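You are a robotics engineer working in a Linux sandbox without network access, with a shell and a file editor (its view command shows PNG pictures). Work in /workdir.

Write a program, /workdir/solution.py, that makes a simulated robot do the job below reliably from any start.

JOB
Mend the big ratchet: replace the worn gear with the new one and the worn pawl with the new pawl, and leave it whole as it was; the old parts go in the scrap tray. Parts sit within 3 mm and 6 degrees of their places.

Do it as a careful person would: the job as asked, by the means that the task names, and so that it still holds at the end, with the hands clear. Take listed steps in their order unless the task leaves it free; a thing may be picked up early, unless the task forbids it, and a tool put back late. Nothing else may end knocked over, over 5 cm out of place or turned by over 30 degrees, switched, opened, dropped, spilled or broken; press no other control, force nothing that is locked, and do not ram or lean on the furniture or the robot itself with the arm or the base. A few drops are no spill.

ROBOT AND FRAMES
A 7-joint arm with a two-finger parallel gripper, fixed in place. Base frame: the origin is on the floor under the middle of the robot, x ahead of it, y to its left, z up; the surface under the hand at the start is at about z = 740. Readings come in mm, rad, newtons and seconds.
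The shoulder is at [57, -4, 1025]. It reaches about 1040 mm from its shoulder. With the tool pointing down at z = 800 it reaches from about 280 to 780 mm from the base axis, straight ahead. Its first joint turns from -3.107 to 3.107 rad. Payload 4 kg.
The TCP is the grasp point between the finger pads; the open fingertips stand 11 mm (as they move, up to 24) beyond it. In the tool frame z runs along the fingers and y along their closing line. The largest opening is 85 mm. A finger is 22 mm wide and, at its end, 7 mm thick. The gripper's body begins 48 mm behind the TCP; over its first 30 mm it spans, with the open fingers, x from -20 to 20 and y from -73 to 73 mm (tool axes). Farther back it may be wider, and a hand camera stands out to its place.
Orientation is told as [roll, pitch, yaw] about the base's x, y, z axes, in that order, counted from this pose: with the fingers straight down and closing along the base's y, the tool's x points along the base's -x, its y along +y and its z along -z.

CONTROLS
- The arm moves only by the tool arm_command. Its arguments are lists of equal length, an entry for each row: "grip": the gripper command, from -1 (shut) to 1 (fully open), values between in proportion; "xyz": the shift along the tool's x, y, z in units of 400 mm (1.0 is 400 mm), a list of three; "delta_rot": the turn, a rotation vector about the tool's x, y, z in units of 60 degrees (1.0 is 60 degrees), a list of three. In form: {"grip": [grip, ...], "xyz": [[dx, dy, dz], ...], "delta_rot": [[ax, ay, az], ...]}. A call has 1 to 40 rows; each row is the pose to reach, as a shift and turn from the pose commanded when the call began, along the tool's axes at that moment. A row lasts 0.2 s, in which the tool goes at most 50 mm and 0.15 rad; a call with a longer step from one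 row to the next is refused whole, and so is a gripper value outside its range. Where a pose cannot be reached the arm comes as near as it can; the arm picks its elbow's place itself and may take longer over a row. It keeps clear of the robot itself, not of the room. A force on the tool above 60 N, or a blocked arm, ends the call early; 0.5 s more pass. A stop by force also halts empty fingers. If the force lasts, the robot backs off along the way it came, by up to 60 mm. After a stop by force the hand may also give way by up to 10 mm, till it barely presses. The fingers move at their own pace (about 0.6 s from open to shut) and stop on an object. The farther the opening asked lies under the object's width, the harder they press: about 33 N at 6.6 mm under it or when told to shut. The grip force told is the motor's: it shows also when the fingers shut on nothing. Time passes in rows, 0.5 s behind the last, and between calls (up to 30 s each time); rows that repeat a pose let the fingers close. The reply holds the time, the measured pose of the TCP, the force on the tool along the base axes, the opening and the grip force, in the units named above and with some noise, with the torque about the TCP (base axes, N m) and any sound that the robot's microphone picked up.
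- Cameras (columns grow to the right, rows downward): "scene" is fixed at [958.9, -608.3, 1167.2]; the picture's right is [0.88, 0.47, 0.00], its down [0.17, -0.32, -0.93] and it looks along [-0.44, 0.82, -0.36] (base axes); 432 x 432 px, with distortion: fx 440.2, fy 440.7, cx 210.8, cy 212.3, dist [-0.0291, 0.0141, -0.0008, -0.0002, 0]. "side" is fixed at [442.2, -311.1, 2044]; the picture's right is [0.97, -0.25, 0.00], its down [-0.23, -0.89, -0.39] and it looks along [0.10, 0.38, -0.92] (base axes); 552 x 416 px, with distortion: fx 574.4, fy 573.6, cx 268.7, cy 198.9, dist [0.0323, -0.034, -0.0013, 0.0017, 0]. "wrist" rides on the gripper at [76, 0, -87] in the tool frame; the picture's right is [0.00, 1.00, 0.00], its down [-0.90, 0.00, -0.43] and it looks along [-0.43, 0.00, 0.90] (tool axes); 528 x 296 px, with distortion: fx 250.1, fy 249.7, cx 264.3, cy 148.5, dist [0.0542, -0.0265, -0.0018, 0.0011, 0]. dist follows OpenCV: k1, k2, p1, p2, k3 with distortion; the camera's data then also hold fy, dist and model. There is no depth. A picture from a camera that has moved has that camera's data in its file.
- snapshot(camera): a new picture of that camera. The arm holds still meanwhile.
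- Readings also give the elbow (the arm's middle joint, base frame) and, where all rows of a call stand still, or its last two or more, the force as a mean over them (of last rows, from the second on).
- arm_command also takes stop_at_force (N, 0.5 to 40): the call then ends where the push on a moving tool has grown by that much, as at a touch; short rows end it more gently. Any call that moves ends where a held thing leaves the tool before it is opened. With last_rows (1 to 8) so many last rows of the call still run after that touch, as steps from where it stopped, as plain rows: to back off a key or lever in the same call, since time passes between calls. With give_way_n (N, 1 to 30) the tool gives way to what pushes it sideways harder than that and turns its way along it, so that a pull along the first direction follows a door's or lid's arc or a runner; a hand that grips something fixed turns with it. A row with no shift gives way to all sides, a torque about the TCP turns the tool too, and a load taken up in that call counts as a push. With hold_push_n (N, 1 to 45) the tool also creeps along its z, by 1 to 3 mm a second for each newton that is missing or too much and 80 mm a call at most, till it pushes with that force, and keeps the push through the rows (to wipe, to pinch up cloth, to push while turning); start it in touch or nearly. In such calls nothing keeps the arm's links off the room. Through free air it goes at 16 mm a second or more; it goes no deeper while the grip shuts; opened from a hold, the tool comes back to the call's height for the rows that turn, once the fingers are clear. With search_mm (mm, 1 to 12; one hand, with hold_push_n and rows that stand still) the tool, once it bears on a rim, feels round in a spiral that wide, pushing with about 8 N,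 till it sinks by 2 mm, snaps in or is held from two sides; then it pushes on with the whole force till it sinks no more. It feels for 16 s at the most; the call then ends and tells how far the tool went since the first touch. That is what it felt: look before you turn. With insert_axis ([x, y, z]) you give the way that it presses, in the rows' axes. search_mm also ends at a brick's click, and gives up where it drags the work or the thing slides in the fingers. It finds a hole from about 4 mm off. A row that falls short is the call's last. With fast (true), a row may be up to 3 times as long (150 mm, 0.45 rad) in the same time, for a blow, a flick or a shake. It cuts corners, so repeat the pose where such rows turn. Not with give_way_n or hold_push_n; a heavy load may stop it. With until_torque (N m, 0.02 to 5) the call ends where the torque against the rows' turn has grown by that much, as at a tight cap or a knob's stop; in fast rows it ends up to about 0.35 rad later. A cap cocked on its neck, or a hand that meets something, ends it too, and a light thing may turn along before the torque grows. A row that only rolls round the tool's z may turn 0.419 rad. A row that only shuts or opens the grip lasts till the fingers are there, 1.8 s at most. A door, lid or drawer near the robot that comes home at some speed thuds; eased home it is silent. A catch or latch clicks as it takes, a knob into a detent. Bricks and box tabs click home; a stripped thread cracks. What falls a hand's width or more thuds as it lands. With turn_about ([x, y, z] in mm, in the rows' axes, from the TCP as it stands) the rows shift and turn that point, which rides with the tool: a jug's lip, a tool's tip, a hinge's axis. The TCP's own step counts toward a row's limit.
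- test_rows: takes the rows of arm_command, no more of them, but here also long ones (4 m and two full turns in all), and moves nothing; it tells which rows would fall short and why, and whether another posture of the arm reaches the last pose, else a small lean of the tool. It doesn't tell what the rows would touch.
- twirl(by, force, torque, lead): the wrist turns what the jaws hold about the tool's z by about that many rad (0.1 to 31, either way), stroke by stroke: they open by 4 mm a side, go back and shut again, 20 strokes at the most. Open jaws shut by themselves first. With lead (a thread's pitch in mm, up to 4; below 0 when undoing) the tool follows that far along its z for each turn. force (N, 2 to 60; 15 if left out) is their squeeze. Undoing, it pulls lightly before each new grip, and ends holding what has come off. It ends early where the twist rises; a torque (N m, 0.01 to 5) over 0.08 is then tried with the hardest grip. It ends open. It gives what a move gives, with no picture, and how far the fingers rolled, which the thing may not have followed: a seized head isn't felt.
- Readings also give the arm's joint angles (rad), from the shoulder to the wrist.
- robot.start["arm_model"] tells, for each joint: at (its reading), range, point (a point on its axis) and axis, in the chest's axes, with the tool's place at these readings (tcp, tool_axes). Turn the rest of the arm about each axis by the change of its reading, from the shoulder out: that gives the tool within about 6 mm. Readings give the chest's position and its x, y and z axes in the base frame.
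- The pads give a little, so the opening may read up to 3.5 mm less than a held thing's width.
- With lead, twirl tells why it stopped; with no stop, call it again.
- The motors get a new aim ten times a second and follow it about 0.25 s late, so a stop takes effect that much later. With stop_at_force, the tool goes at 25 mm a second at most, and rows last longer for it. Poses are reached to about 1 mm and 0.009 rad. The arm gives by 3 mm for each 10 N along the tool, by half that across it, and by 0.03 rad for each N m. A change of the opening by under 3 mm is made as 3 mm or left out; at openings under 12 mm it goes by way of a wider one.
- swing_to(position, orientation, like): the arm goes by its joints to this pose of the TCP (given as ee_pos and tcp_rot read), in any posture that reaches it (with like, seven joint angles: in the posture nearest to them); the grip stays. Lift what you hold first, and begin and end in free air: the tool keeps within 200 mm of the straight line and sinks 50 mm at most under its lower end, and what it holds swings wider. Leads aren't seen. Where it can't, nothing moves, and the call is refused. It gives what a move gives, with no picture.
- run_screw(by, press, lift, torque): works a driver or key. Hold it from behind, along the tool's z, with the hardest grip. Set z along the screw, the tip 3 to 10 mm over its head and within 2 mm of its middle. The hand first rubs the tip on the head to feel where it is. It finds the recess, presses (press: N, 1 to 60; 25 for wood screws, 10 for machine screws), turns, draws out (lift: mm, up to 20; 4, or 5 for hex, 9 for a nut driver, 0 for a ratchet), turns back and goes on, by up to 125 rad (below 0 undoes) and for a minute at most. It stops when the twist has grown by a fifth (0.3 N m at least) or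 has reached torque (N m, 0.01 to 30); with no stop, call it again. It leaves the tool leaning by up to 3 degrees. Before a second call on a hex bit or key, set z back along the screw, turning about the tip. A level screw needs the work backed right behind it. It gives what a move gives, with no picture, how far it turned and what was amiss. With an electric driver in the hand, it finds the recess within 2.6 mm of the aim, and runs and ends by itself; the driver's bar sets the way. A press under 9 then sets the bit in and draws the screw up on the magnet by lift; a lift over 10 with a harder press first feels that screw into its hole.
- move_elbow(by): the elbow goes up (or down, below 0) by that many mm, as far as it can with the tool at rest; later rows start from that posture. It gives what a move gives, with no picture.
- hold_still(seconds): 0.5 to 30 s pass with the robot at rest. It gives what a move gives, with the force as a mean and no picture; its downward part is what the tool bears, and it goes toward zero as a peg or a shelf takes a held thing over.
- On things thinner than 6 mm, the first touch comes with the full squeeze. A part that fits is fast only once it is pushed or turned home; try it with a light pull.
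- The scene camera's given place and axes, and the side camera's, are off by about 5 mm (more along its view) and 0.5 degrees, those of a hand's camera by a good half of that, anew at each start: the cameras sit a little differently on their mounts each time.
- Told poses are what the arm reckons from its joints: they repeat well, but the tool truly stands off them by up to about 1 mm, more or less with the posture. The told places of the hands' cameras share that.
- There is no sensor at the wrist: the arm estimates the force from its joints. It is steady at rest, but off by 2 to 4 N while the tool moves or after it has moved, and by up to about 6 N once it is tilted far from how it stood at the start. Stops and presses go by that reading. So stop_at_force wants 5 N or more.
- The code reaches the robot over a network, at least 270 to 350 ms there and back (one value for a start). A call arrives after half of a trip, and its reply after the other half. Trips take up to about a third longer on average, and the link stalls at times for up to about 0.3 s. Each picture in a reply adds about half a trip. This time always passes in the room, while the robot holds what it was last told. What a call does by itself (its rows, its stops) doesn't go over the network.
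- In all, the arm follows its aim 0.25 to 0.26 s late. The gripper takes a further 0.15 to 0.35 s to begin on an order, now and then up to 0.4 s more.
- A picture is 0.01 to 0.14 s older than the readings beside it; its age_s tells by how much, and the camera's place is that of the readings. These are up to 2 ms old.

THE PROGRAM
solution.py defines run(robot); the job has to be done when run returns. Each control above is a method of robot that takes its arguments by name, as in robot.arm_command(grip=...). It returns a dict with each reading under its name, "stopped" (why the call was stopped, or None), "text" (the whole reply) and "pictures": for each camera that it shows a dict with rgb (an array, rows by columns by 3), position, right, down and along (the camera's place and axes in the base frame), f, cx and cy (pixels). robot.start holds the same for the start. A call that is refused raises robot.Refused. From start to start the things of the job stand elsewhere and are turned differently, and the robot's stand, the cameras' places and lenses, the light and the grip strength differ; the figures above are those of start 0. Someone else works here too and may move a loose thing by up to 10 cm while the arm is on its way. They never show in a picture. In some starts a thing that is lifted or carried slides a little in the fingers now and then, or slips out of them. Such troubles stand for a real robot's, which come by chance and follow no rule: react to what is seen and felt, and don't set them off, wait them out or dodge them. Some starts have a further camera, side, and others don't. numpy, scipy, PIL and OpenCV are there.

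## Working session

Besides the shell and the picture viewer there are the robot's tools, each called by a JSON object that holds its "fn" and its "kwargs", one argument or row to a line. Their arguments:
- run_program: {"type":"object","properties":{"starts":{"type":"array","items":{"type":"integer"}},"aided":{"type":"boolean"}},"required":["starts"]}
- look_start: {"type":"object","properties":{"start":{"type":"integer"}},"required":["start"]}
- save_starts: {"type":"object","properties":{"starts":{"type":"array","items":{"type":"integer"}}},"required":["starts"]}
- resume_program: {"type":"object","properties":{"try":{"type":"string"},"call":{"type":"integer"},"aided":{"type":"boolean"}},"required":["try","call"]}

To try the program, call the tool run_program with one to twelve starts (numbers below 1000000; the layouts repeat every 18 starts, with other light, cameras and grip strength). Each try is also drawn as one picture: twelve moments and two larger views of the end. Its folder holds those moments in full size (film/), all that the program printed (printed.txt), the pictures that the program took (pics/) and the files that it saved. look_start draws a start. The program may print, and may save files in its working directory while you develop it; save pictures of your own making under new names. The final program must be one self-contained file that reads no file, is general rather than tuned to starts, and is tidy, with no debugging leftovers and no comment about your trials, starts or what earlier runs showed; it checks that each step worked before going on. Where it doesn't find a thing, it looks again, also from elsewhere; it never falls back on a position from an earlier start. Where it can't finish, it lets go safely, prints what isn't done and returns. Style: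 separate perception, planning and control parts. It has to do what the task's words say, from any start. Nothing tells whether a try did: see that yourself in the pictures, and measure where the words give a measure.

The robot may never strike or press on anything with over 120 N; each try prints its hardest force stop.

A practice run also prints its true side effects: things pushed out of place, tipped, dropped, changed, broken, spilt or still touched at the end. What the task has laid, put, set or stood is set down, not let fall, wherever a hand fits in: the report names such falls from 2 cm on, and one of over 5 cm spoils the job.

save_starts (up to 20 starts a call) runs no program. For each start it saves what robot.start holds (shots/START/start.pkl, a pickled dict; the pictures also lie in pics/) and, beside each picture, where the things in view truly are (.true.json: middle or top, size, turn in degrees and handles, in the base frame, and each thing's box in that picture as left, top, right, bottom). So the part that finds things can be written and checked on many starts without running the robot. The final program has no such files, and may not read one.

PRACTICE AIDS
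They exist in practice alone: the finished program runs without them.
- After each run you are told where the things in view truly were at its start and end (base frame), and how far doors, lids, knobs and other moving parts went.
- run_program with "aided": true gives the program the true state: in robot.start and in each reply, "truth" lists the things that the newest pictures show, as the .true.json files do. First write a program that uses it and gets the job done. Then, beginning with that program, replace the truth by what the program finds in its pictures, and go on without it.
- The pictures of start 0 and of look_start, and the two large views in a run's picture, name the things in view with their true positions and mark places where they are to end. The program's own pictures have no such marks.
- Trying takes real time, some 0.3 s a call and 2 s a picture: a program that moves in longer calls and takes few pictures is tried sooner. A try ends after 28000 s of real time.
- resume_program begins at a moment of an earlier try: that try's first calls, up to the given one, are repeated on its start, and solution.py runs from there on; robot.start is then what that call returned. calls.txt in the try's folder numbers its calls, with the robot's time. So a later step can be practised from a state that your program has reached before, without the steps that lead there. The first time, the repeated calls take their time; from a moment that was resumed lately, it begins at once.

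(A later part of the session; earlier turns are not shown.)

View /workdir/m_wrist.png

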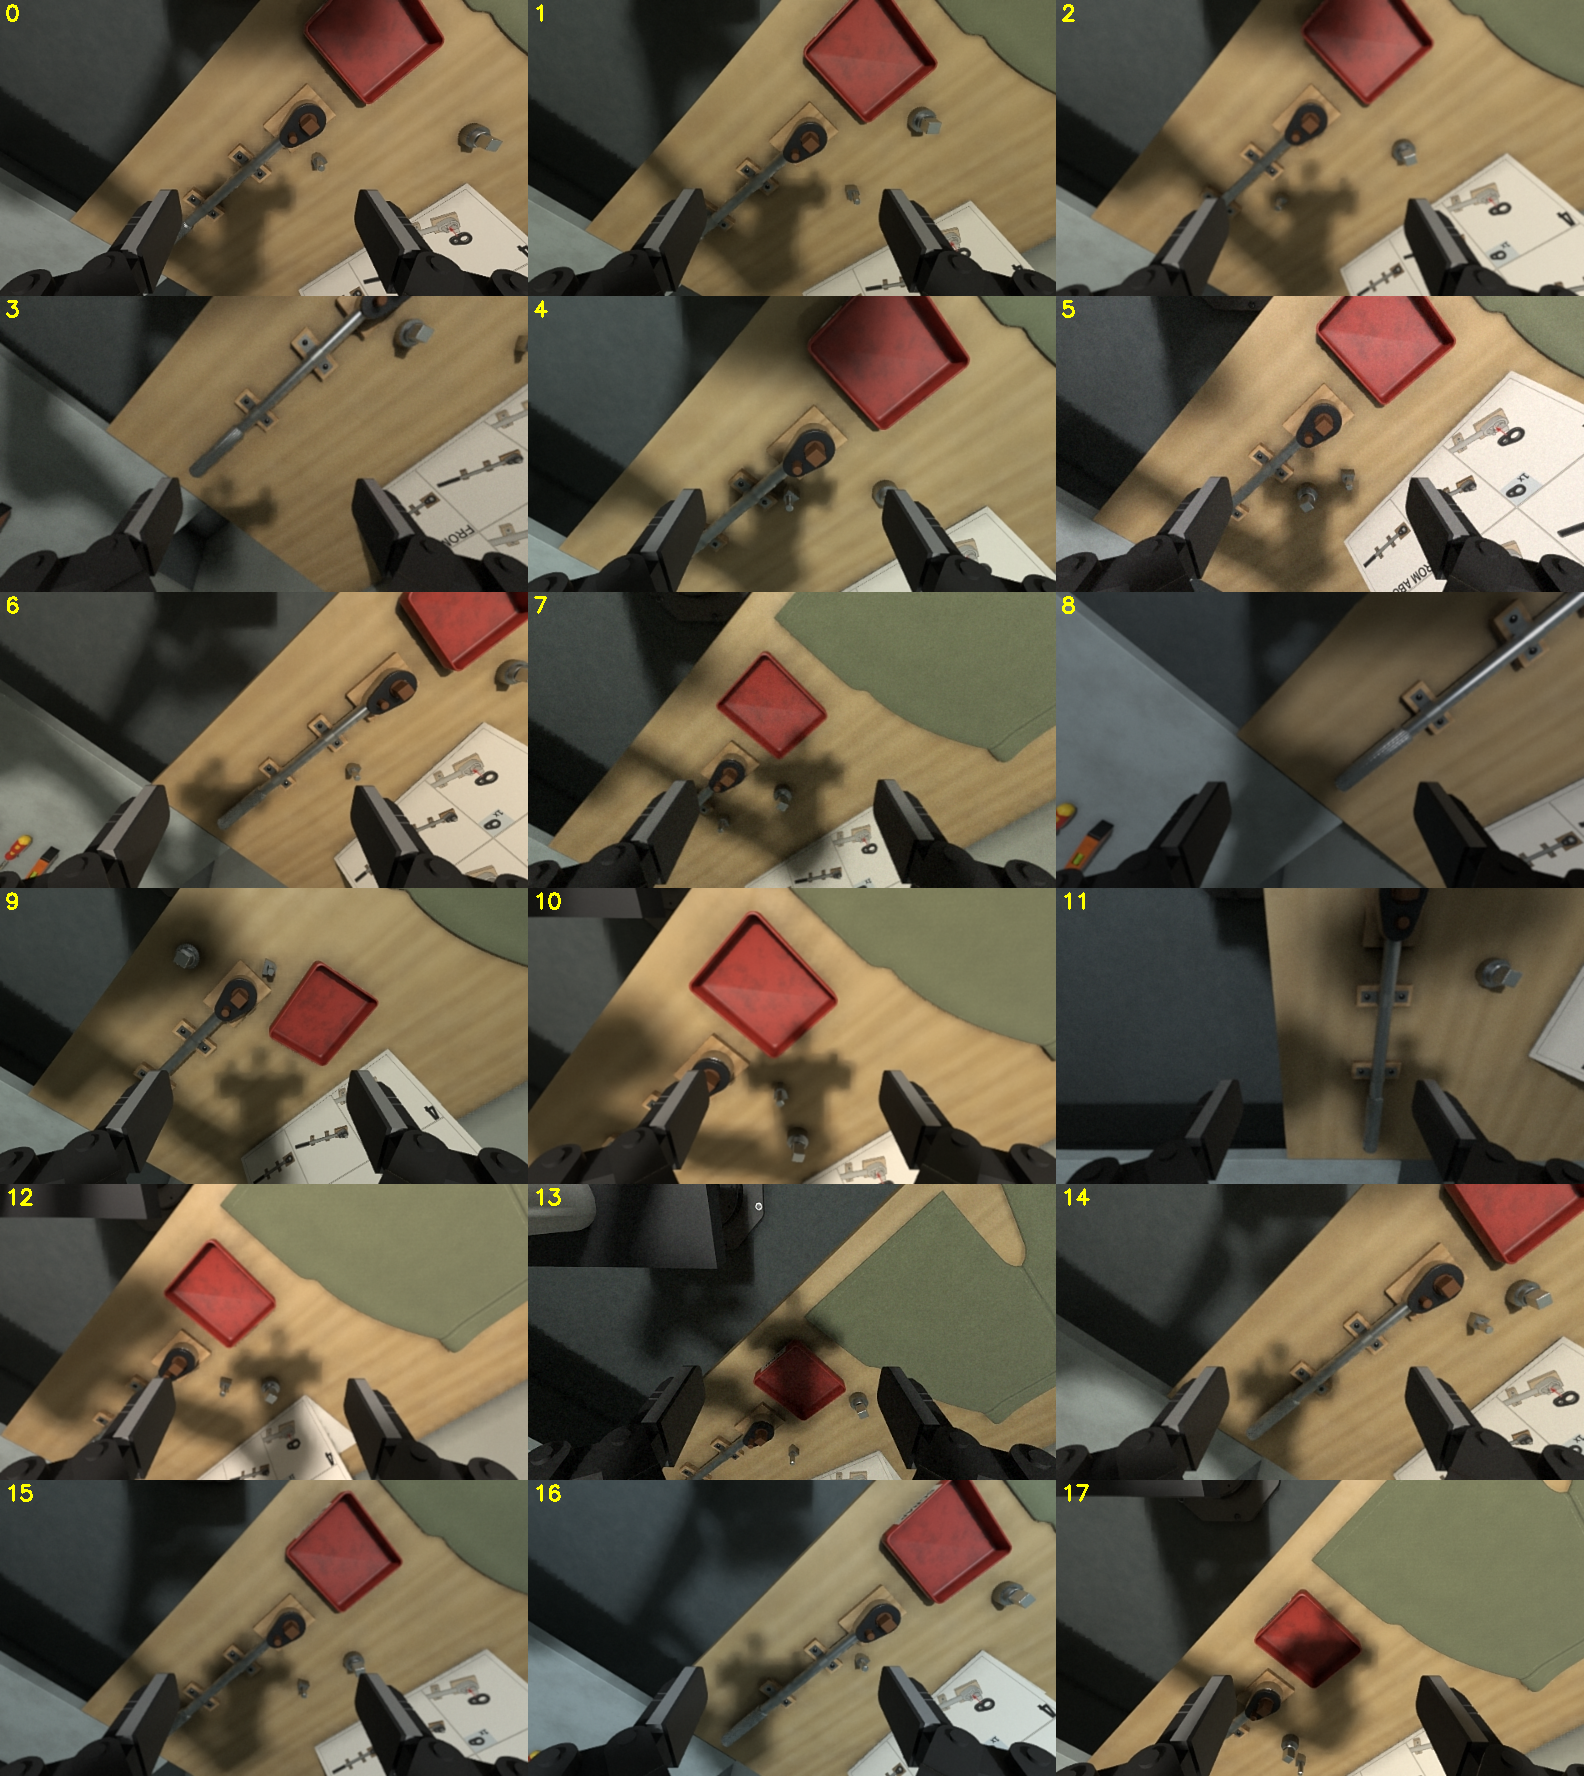

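View /workdir/m_scene.png

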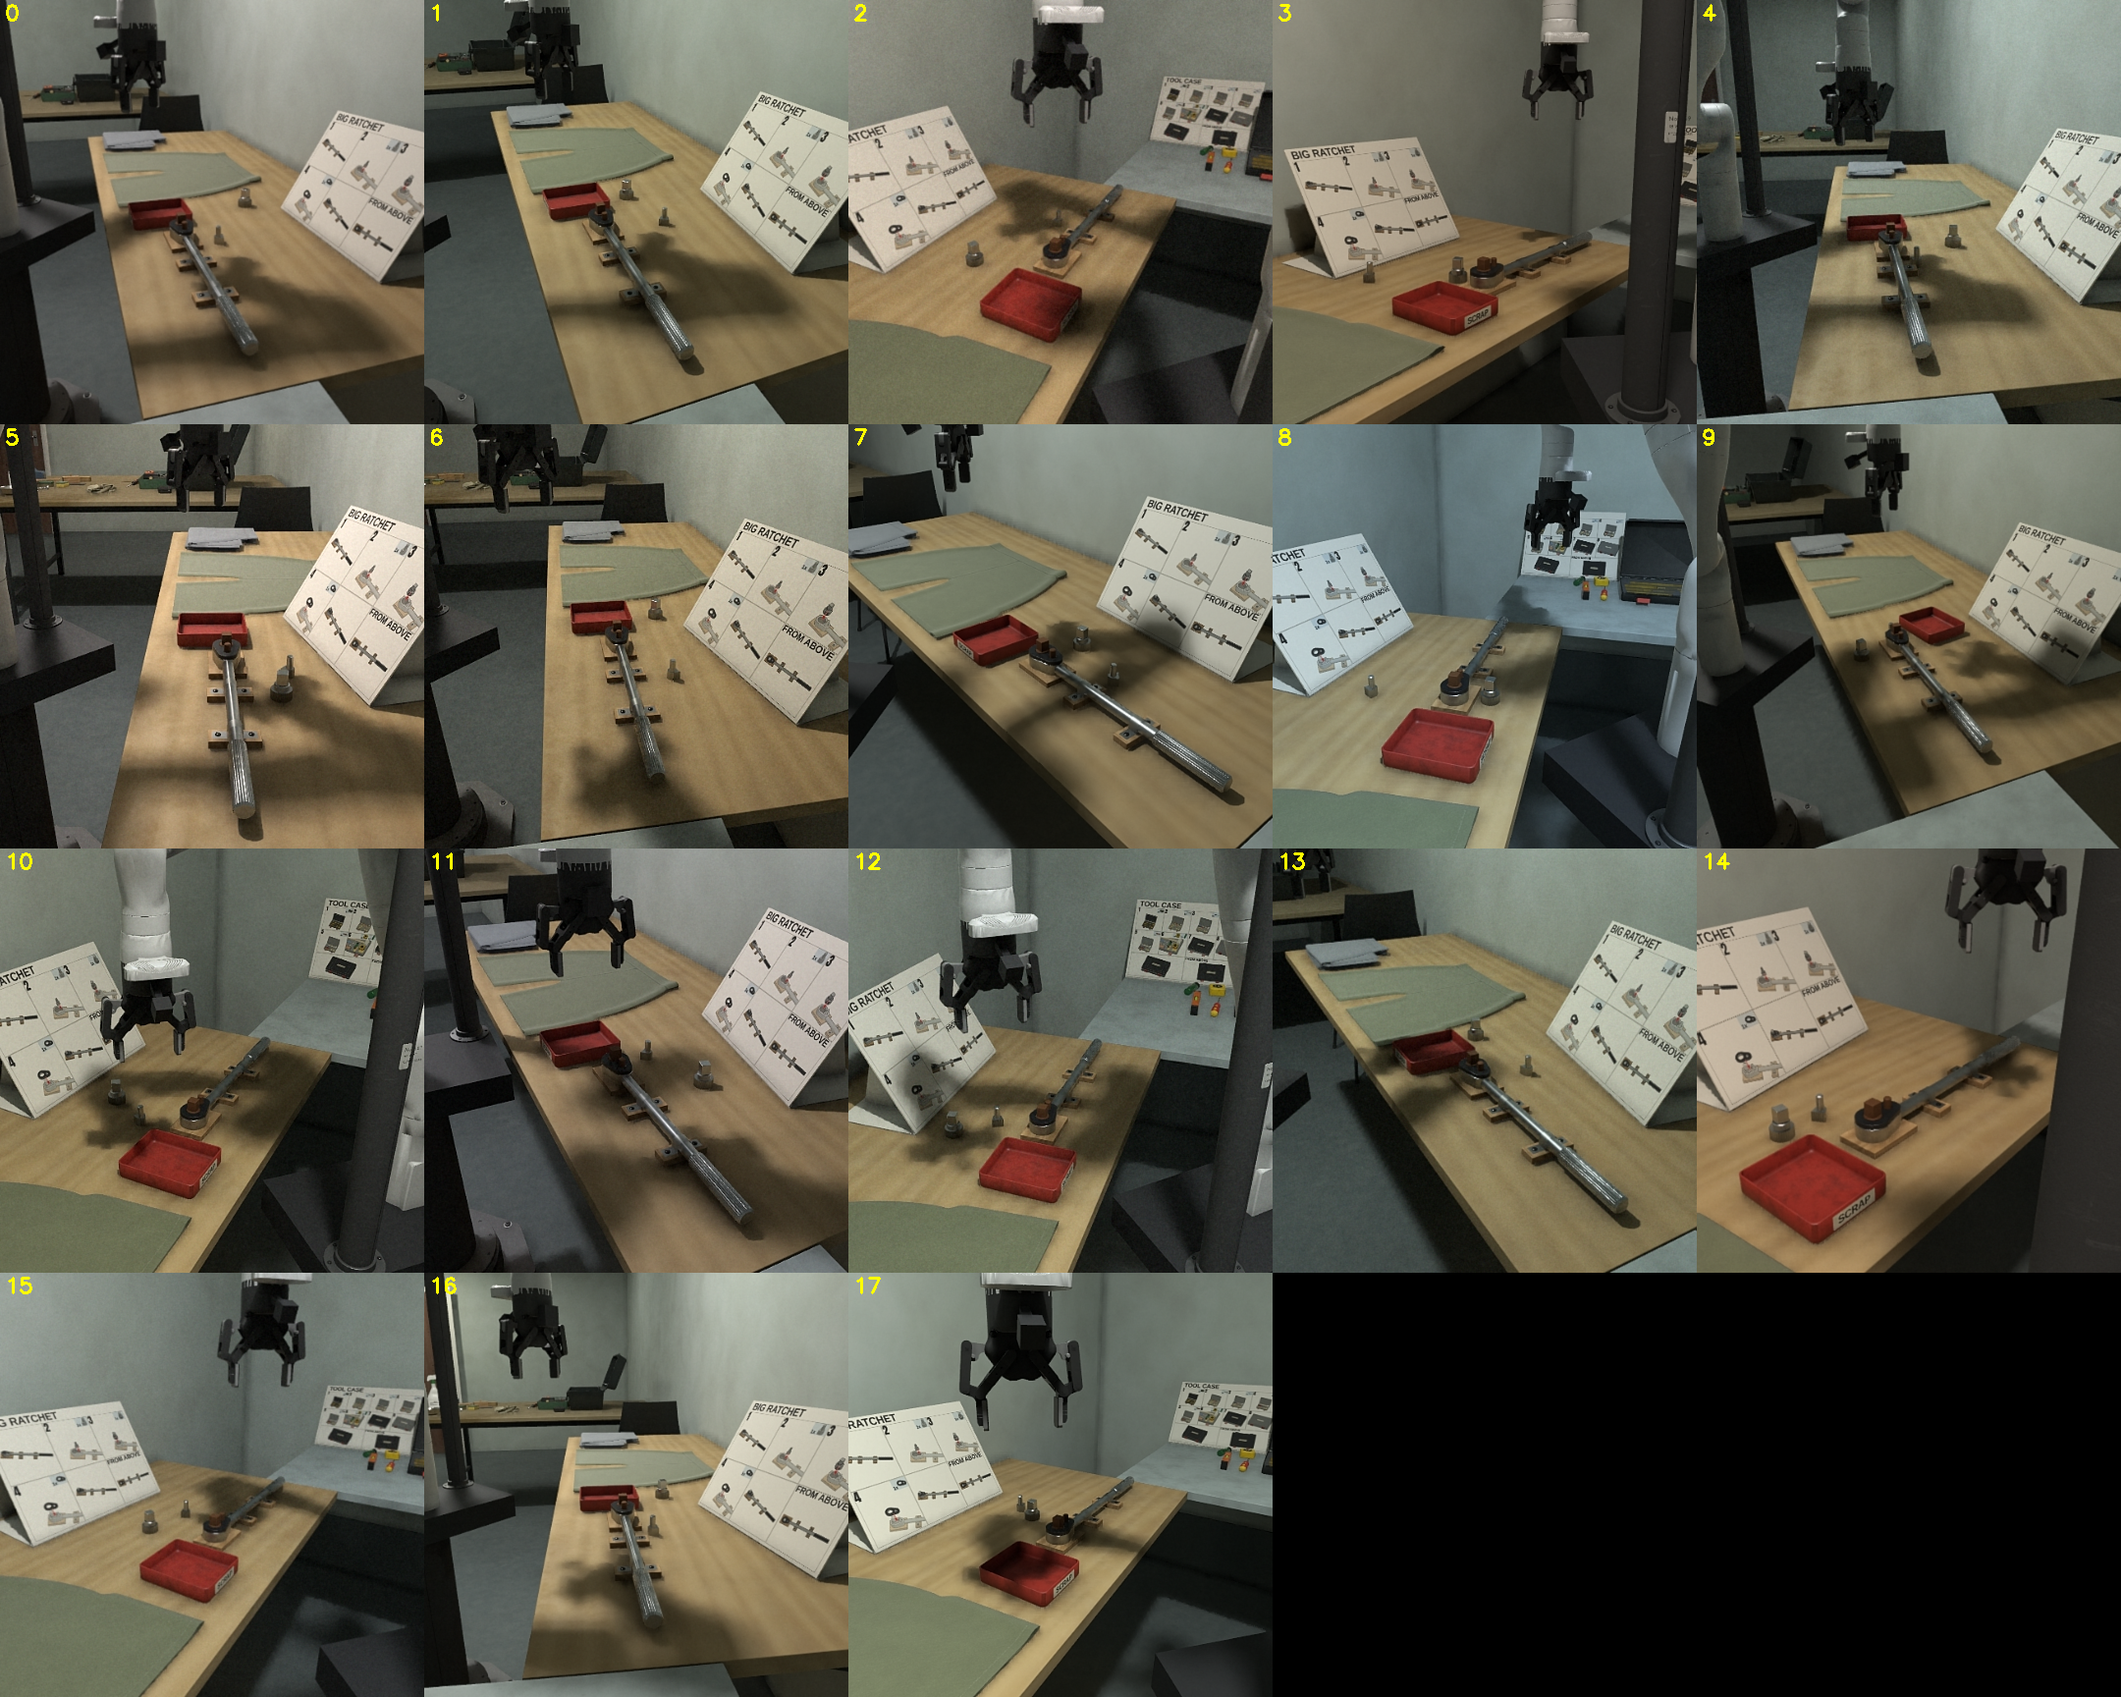

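View /workdir/m_side.png

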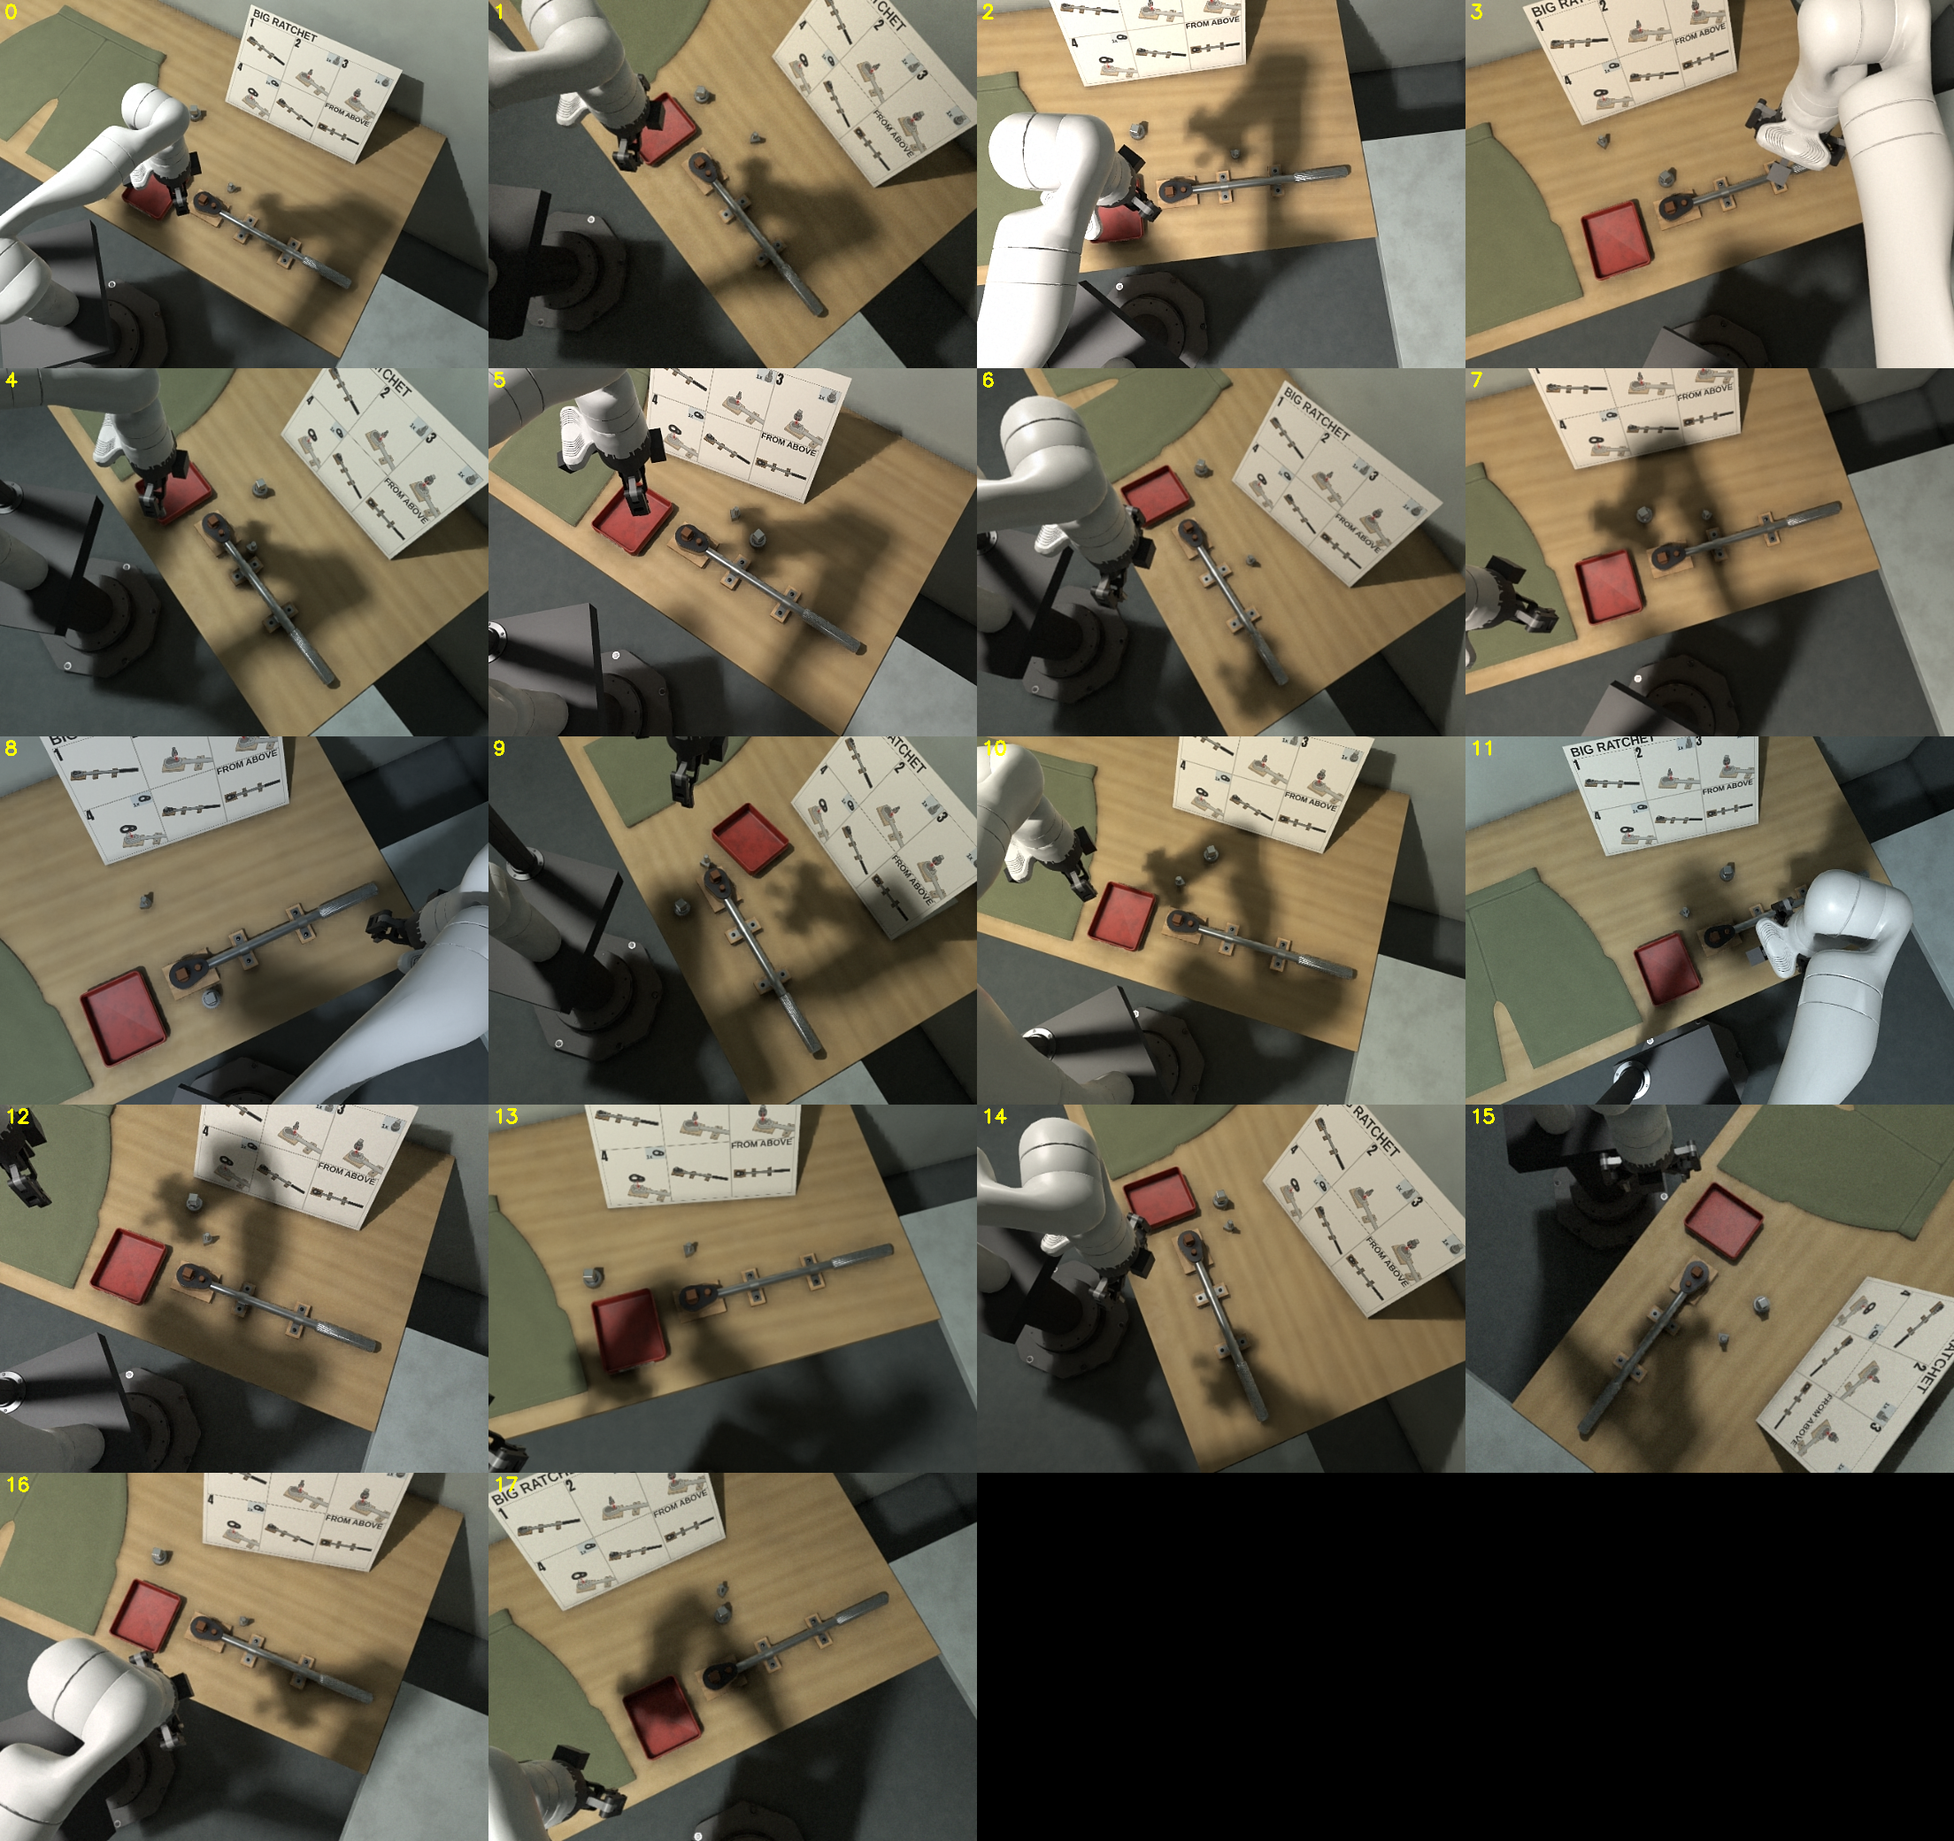

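```bash
mkdir -p /workdir/dev; cd /workdir; cat > dev/base.py <<'E'
import numpy as np, pickle, os
from scipy.spatial.transform import Rotation as Rot
R0=np.diag([-1.,1,-1])
def rot_of(rpy): return Rot.from_euler('xyz',rpy).as_matrix()@R0
def down(yaw,pitch=0.,roll=0.):
    return Rot.from_euler('xyz',[roll,pitch,yaw]).as_matrix()@R0
class Arm:
    def __init__(s,robot):
        s.r=robot; s.last=robot.start; s.grip=1. if robot.start['opening']>80 else -1.; s.n=0
        s.sync()
    def sync(s):
        s.p=np.array(s.last['ee_pos'],float); s.R=rot_of(s.last['tcp_rot'])
    def go(s,p,R=None,grip=None,step=40.,astep=0.13,hold=0,**kw):
        R=s.R if R is None else R; p=np.array(p,float)
        if grip is not None: s.grip=grip
        while True:
            d=s.R.T@(p-s.p); w=Rot.from_matrix(s.R.T@R).as_rotvec()
            n=int(max(1,np.ceil(np.linalg.norm(d)/step),np.ceil(np.linalg.norm(w)/astep)))
            m=min(n,40-hold)
            fr=[(i+1)/n for i in range(m)]+[m/n]*hold
            s.last=s.r.arm_command(grip=[s.grip]*len(fr),xyz=[list(map(float,d*f/400)) for f in fr],delta_rot=[list(map(float,w*f/(np.pi/3))) for f in fr],**kw)
            if s.last['stopped']:
                print('stopped',s.last['stopped']); s.sync(); return s.last
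            s.p=s.p+s.R@d*fr[-1]; s.R=s.R@Rot.from_rotvec(w*fr[-1]).as_matrix()
            if m==n: return s.last
    def show(s,tag=''):
        l=s.last
        print(tag,'t',l['time_s'],'cmd',s.p.round(1),'pos',l['ee_pos'],'rot',l['tcp_rot'],'F',l['force'],'T',l['wrist_torque'],'op',l['opening'],'ff',l['finger_force'],'pics',list(l.get('pictures',{})))
    def snap(s,name,cam='wrist'):
        r=s.r.snapshot(camera=cam)
        pickle.dump(r,open(f'{name}.pkl','wb'))
        return r
def look_pose(target,yaw,dist,pitch=0.):
    R=down(yaw,pitch)
    al=R@np.array([-0.4345,0,0.9006]); c=np.array(target)-al*dist
    return c-R@np.array([76,0,-87.]),R
def thing(r,name):
    for t in r['truth']:
        if t['name']==name and 'centre' in t: return t
E
cat > dev/e1.py <<'E'
def run(robot):
    print(os.getcwd(), os.path.exists('/workdir/dev'))
    a=Arm(robot); st=robot.start
    print(st['truth'])
    d=np.radians
    # leaflet
    p,R=look_pose([790,330,870],d(45),330,pitch=d(-25))
    a.go(p,R); a.show('leaf'); print(a.last['text']); print(a.last.keys())
    a.snap('leaf')
    for nm,z,dist in (('ratchet cover',785,165),('new gear',765,170),('new pawl',760,170)):
        c=np.array(thing(st,nm)['centre']); c[2]=z
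        for yaw in (45,-45):
            p,R=look_pose(c,d(yaw),dist)
            a.go([a.p[0],a.p[1],900]); a.go([p[0],p[1],900],R); a.go(p,R,hold=2); a.show(nm)
            r=a.snap(f'{nm.replace(" ","_")}_{yaw}')
    print(r['text']); print(r.keys())
    a.go([a.p[0],a.p[1],950])
E
cat dev/base.py dev/e1.py > solution.py
```

```text
(no output)
```

{"fn": "run_program", "kwargs": {
  "starts": [0],
  "aided": true
}}

```text
start 0: the program ran to its end; ended at 46 s after 27 calls; force stops 0; side effects: none; picture: runs/002_start0/film.png
truly, at the start (base frame, mm): new pawl middle [553.0, 202.0, 761.0], turned -145.0 degrees; new gear middle [507.0, 455.0, 765.0], turned -103.0 degrees; ratchet cover middle [479.0, 164.0, 780.0], turned -45.0 degrees; worn gear middle [470.0, 173.0, 782.0], turned -45.0 degrees; worn pawl middle [492.0, 151.0, 778.0], turned -45.0 degrees; scrap tray top [354.0, 255.0, 744.0], turned -45.0 degrees; scrap tray middle [354.0, 255.0, 756.0], turned -45.0 degrees
truly, at the end (base frame, mm): new pawl middle [553.0, 202.0, 761.0], turned -145.0 degrees; new gear middle [507.0, 455.0, 765.0], turned -103.0 degrees; ratchet cover middle [479.0, 164.0, 780.0], turned -45.0 degrees; worn gear middle [470.0, 173.0, 782.0], turned -45.0 degrees; worn pawl middle [492.0, 151.0, 778.0], turned -45.0 degrees; scrap tray top [354.0, 255.0, 744.0], turned -45.0 degrees; scrap tray middle [354.0, 255.0, 756.0], turned -45.0 degrees; leaflet middle [822.0, 403.0, 873.0], turned -44.0 degrees
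top_z': [740.0, 790.0]}, {'name': 'ratchet cover', 'centre': [479.0, 164.0, 780.0], 'size': [81.0, 55.0, 8.0], 'yaw': -45.0, 'tilt': 0, 'foot_top_z': [776.0, 784.0]}, {'name': 'worn gear', 'centre': [470.0, 173.0, 782.0], 'size': [38.0, 38.0, 50.0], 'yaw': -45.0, 'tilt': 0, 'foot_top_z': [757.0, 807.0]}, {'name': 'worn pawl', 'centre': [492.0, 151.0, 778.0], 'size': [21.0, 24.0, 43.0], 'yaw': -45.0, 'tilt': 0, 'foot_top_z': [757.0, 800.0]}, {'name': 'scrap tray', 'top': [354.0, 255.0, 744.0], 'size': [119.0, 144.0], 'yaw': -45.0}, {'name': 'scrap tray', 'centre': [354.0, 255.0, 756.0], 'size': [125.0, 150.0, 32.0], 'yaw': -45.0, 'tilt': 0, 'foot_top_z': [740.0, 772.0]}]
leaf t 2.5 cmd [ 684.  224. 1032.] pos [683.8, 224.9, 1032.4] rot [0.005, -0.433, 0.785] F [-2.2, -0.6, 1.4] T [-0.09, -0.07, -0.17] op 85.1 ff 0.0 pics []
time_s: 2.5
ee_pos: [683.8, 224.9, 1032.4]
tcp_rot: [0.005, -0.433, 0.785]
force: [-2.2, -0.6, 1.4]
wrist_torque: [-0.09, -0.07, -0.17]
opening: 85.1
finger_force: 0.0
joint angles: [-0.274, 0.998, -1.468, 1.119, 1.037, 1.297, 3.067]
elbow: [394.2, -104.9, 1258.0]
joints allow a turn about the tool's z of: [6.283, 0.0]
chest position: [0.1, -0.1, 1025.0]
chest axes: [[1.0, 0.0, 0.0], [0.0, 1.0, 0.0], [0.0, 0.0, 1.0]]
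dict_keys(['stopped', 'text', 'time_s', 'ee_pos', 'tcp_rot', 'force', 'wrist_torque', 'opening', 'finger_force', 'joint angles', 'elbow', "joints allow a turn about the tool's z of", 'chest position', 'chest axes', 'truth', 'pictures'])
ratchet cover t 8.8 cmd [482.  167.  846.6] pos [482.1, 167.5, 846.5] rot [0.0, 0.0, 0.789] F [0.6, -2.0, 3.1] T [0.25, 0.13, 0.04] op 85.1 ff 0.0 pics []
ratchet cover t 15.7 cmd [482.  161.  846.6] pos [481.8, 161.3, 846.5] rot [0.0, 0.0, -0.784] F [-0.9, -1.0, 2.5] T [0.09, -0.11, 0.04] op 85.1 ff 0.1 pics []
new gear t 22.6 cmd [508.5 456.5 831.1] pos [508.4, 457.1, 831.5] rot [0.002, 0.002, 0.787] F [0.0, -0.6, 0.0] T [0.05, 0.05, 0.03] op 85.1 ff 0.1 pics []
new gear t 29.8 cmd [508.5 453.5 831.1] pos [508.5, 453.7, 830.7] rot [0.002, 0.002, -0.786] F [-0.8, -0.6, 1.4] T [-0.01, -0.05, -0.01] op 85.1 ff 0.1 pics []
new pawl t 36.7 cmd [554.5 203.5 826.1] pos [554.1, 204.2, 825.6] rot [0.003, -0.001, 0.785] F [1.1, -0.6, 1.0] T [0.09, 0.26, -0.01] op 85.1 ff 0.0 pics []
new pawl t 43.8 cmd [554.5 200.5 826.1] pos [554.6, 201.4, 826.2] rot [0.0, 0.0, -0.785] F [0.8, -0.2, 1.2] T [-0.03, 0.12, -0.08] op 85.1 ff 0.1 pics []
taken
dict_keys(['stopped', 'text', 'taken', 'truth', 'pictures'])
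```

```bash
cd /workdir; ls . runs/* runs/002_start0/*; head -c 300 runs/002_start0/printed.txt; cat runs/002_start0/calls.txt | cut -c1-150 | head -8
```

```text
runs/002_start0/calls.txt
runs/002_start0/film.png
runs/002_start0/leaf.pkl
runs/002_start0/new_gear_-45.pkl
runs/002_start0/new_gear_45.pkl
runs/002_start0/new_pawl_-45.pkl
runs/002_start0/new_pawl_45.pkl
runs/002_start0/printed.txt
runs/002_start0/ratchet_cover_-45.pkl
runs/002_start0/ratchet_cover_45.pkl
runs/002_start0/solution.py

.:
dev
m_scene.png
m_side.png
m_wrist.png
pics
runs
shots
solution.py
start0
tab.py

runs/002_start0:
calls.txt
film
film.png
leaf.pkl
new_gear_-45.pkl
new_gear_45.pkl
new_pawl_-45.pkl
new_pawl_45.pkl
pics
printed.txt
ratchet_cover_-45.pkl
ratchet_cover_45.pkl
solution.py

runs/002_start0/film:
00_0s.png
01_7s.png
02_7s.png
03_14s.png
04_21s.png
05_21s.png
06_28s.png
07_28s.png
08_35s.png
09_42s.png
10_42s.png
11_46s.png

runs/002_start0/pics:
000_scene.json
000_scene.png
000_side.json
000_side.png
000_wrist.json
000_wrist.png
002_wrist.json
002_wrist.png
007_wrist.json
007_wrist.png
012_wrist.json
012_wrist.png
017_wrist.json
017_wrist.png
022_wrist.json
022_wrist.png
027_wrist.json
027_wrist.png
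032_wrist.json
032_wrist.png
/workdir/runs/002_start0 True
[{'name': 'new pawl', 'centre': [553.0, 202.0, 761.0], 'size': [21.0, 24.0, 43.0], 'yaw': -145.0, 'tilt': 0, 'foot_top_z': [740.0, 783.0]}, {'name': 'new gear', 'centre': [507.0, 455.0, 765.0], 'size': [38.0, 38.0, 50.0], 'yaw': -103.0, 'tilt': 0, 'foot_top_z': [740.0, 1 2.5 s arm_command
2 2.9 s snapshot
3 4.7 s arm_command
4 7.1 s arm_command
5 8.8 s arm_command
6 9.1 s snapshot
7 10.5 s arm_command
8 14.0 s arm_command
```

```bash
cd /workdir; cat > dev/mont.py <<'E'
import sys,pickle,numpy as np,cv2
def load(f):
    if f.endswith('.pkl'):
        r=pickle.load(open(f,'rb')); return list(r['pictures'].values())[0]['rgb'][...,::-1]
    return cv2.imread(f)
def mont(ims,nc):
    H=max(i.shape[0] for i in ims);W=max(i.shape[1] for i in ims)
    ims=list(ims)
    while len(ims)%nc: ims.append(np.zeros_like(ims[0]))
    ims=[np.pad(i,((0,H-i.shape[0]),(0,W-i.shape[1]),(0,0))) for i in ims]
    return np.vstack([np.hstack(ims[i:i+nc]) for i in range(0,len(ims),nc)])
if __name__=='__main__':
    out,nc,sc,crop=sys.argv[1],int(sys.argv[2]),float(sys.argv[3]),sys.argv[4]
    ims=[]
    for f in sys.argv[5:]:
        im=load(f)
        if crop!='-':
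            x0,y0,x1,y1=map(int,crop.split(',')); im=im[y0:y1,x0:x1]
        ims.append(cv2.resize(im,None,fx=sc,fy=sc,interpolation=cv2.INTER_CUBIC))
    cv2.imwrite(out,mont(ims,nc))
E
R=runs/002_start0
python3 dev/mont.py a.png 1 2.6 - $R/leaf.pkl
python3 dev/mont.py b.png 2 3.2 154,68,374,228 $R/ratchet*.pkl $R/new*.pkl
```

```text
(no output)
```

View /workdir/a.png

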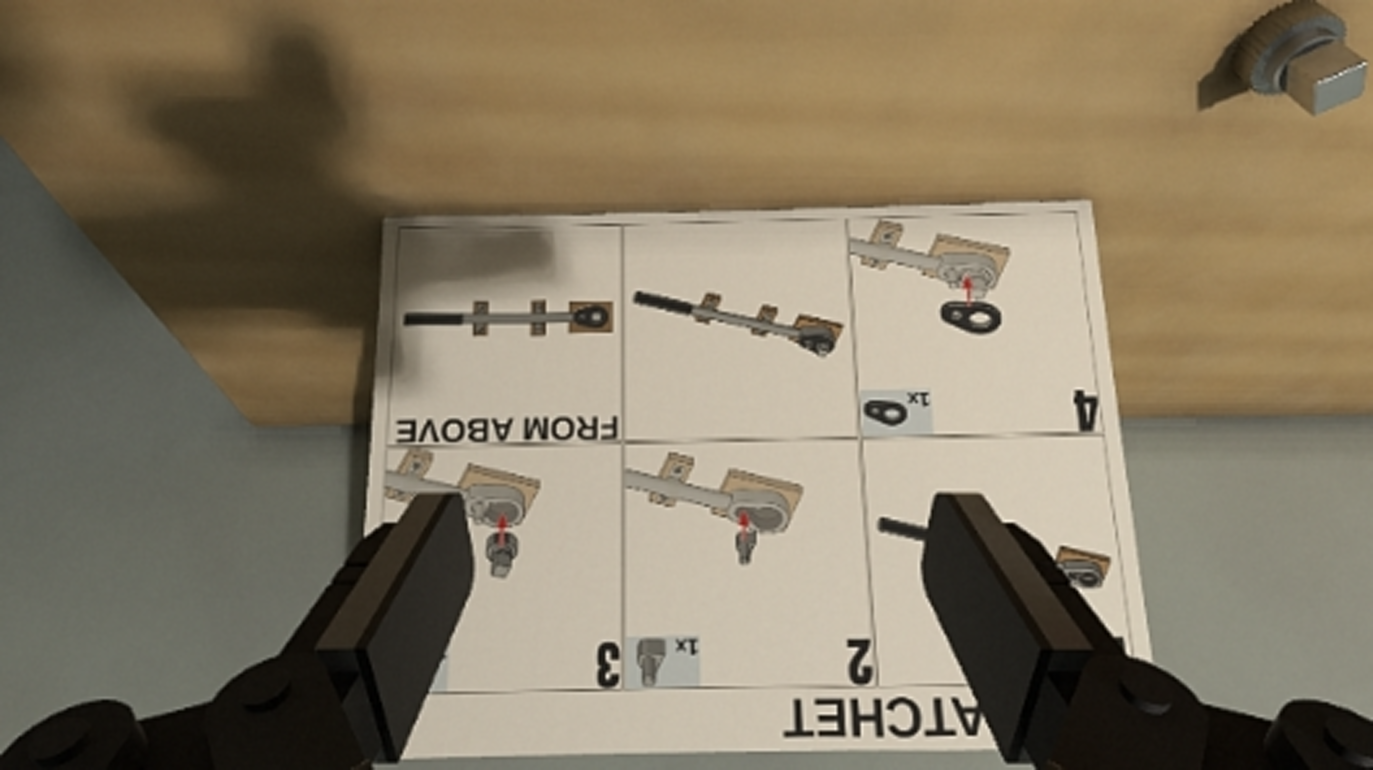

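View /workdir/b.png

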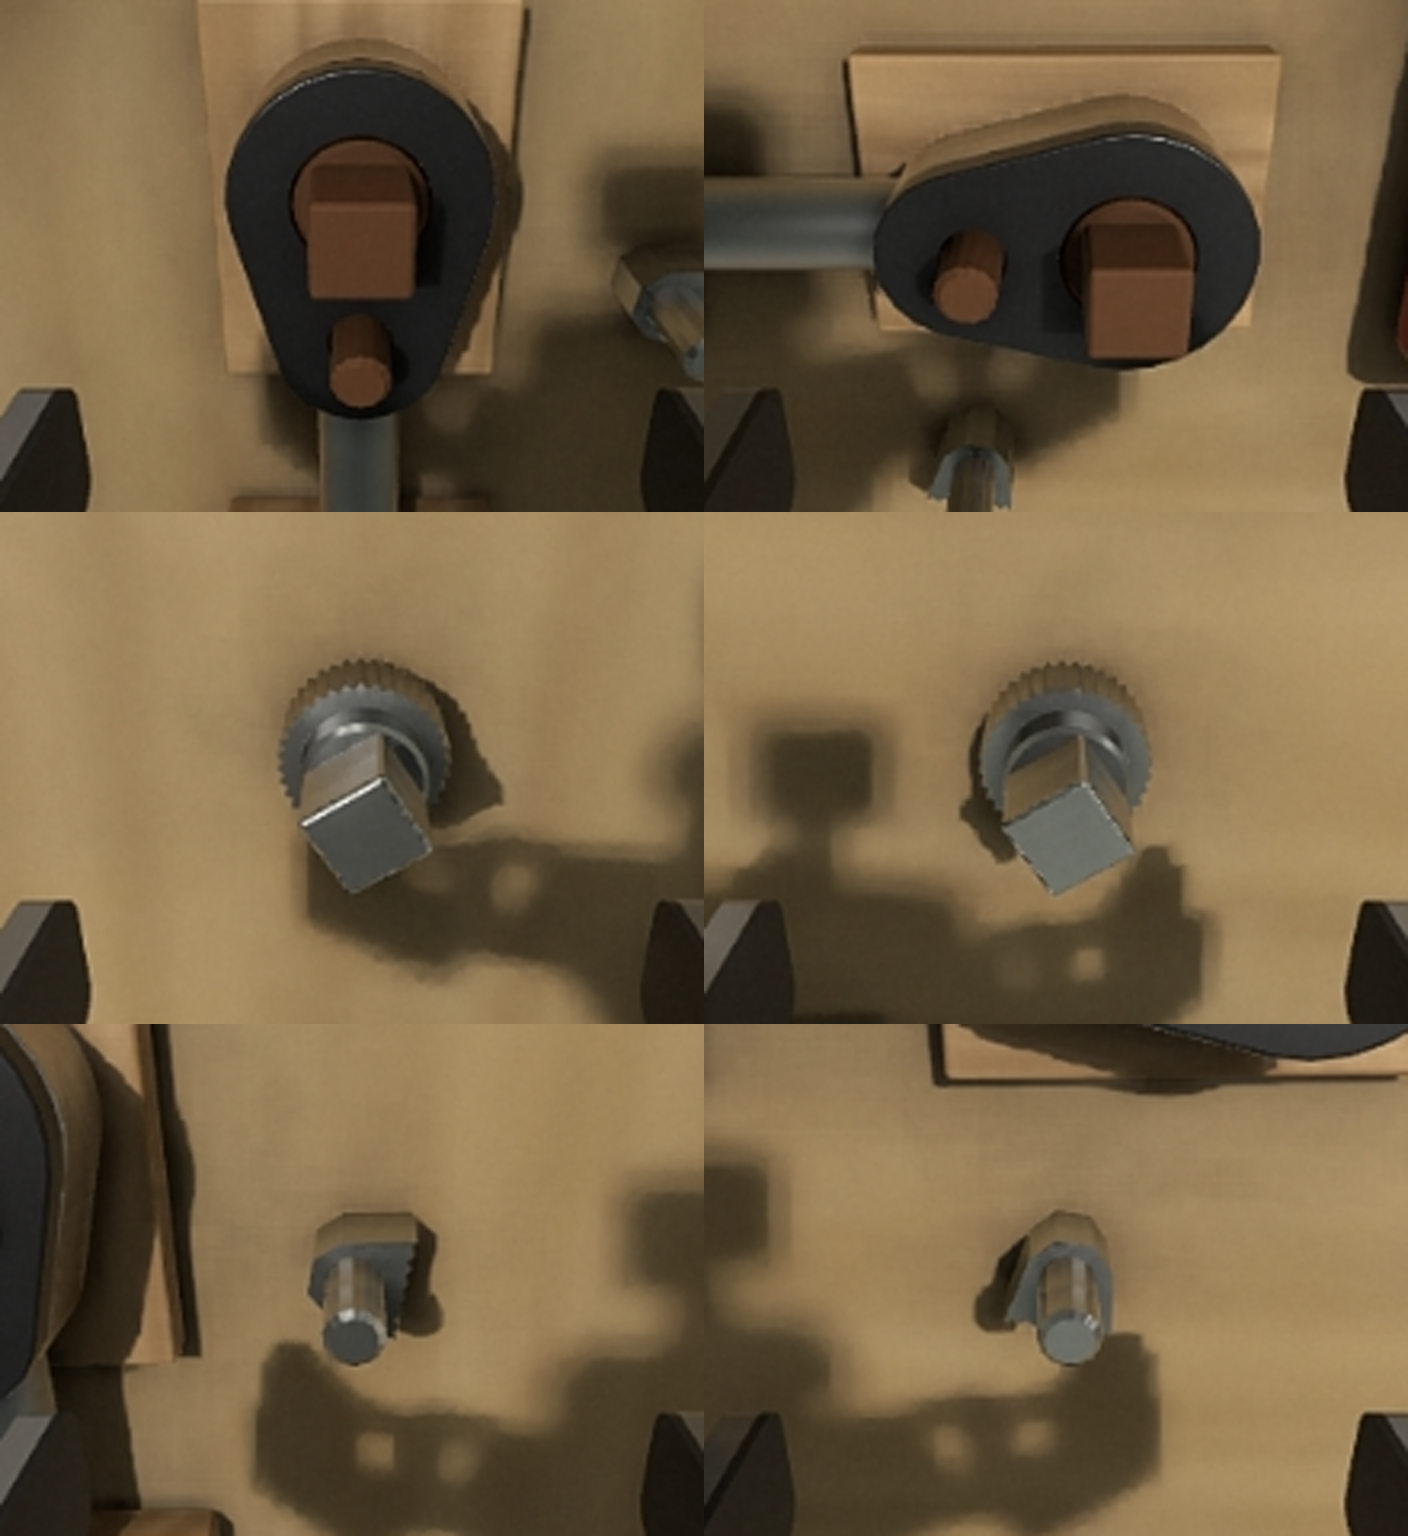

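```bash
cd /workdir; cat > dev/e2.py <<'E'
def run(robot):
    a=Arm(robot); st=robot.start
    d=np.radians
    c=np.array([479,164,778.])
    for yaw,pitch,dist in ((-135,-40,165),(-45,-40,180)):
        p,R=look_pose(c,d(yaw),dist,pitch=d(pitch))
        a.go([p[0],p[1],930],R); a.go(p,R,hold=2); a.show('side')
        a.snap(f'side_{yaw}')
        a.go([p[0],p[1],930],R)
    c=np.array([507,455,760.])
    p,R=look_pose(c,d(-20),170,pitch=d(-35))
    a.go([p[0],p[1],930],R); a.go(p,R,hold=2); a.show('side'); a.snap('gear_side')
    a.go([p[0],p[1],930],R)
    c=np.array([553,202,760.])
    p,R=look_pose(c,d(-100),170,pitch=d(-35))
    a.go([p[0],p[1],930],R); a.go(p,R,hold=2); a.show('side'); a.snap('pawl_side')
    a.go([p[0],p[1],930],R)
    a.go([540,320,900],down(d(-45)))
    for op in (85,55,19,0):
        a.go([540,320,775],down(d(-45)),grip=op/42.5-1,hold=4); a.show(f'op{op}')
        a.go([540,320,745],stop_at_force=6,step=2); a.show('touch')
        a.last=robot.hold_still(seconds=0.5); a.show('still')
    a.go([a.p[0],a.p[1],950])
E
cat dev/base.py dev/e2.py > solution.py
```

```text
(no output)
```

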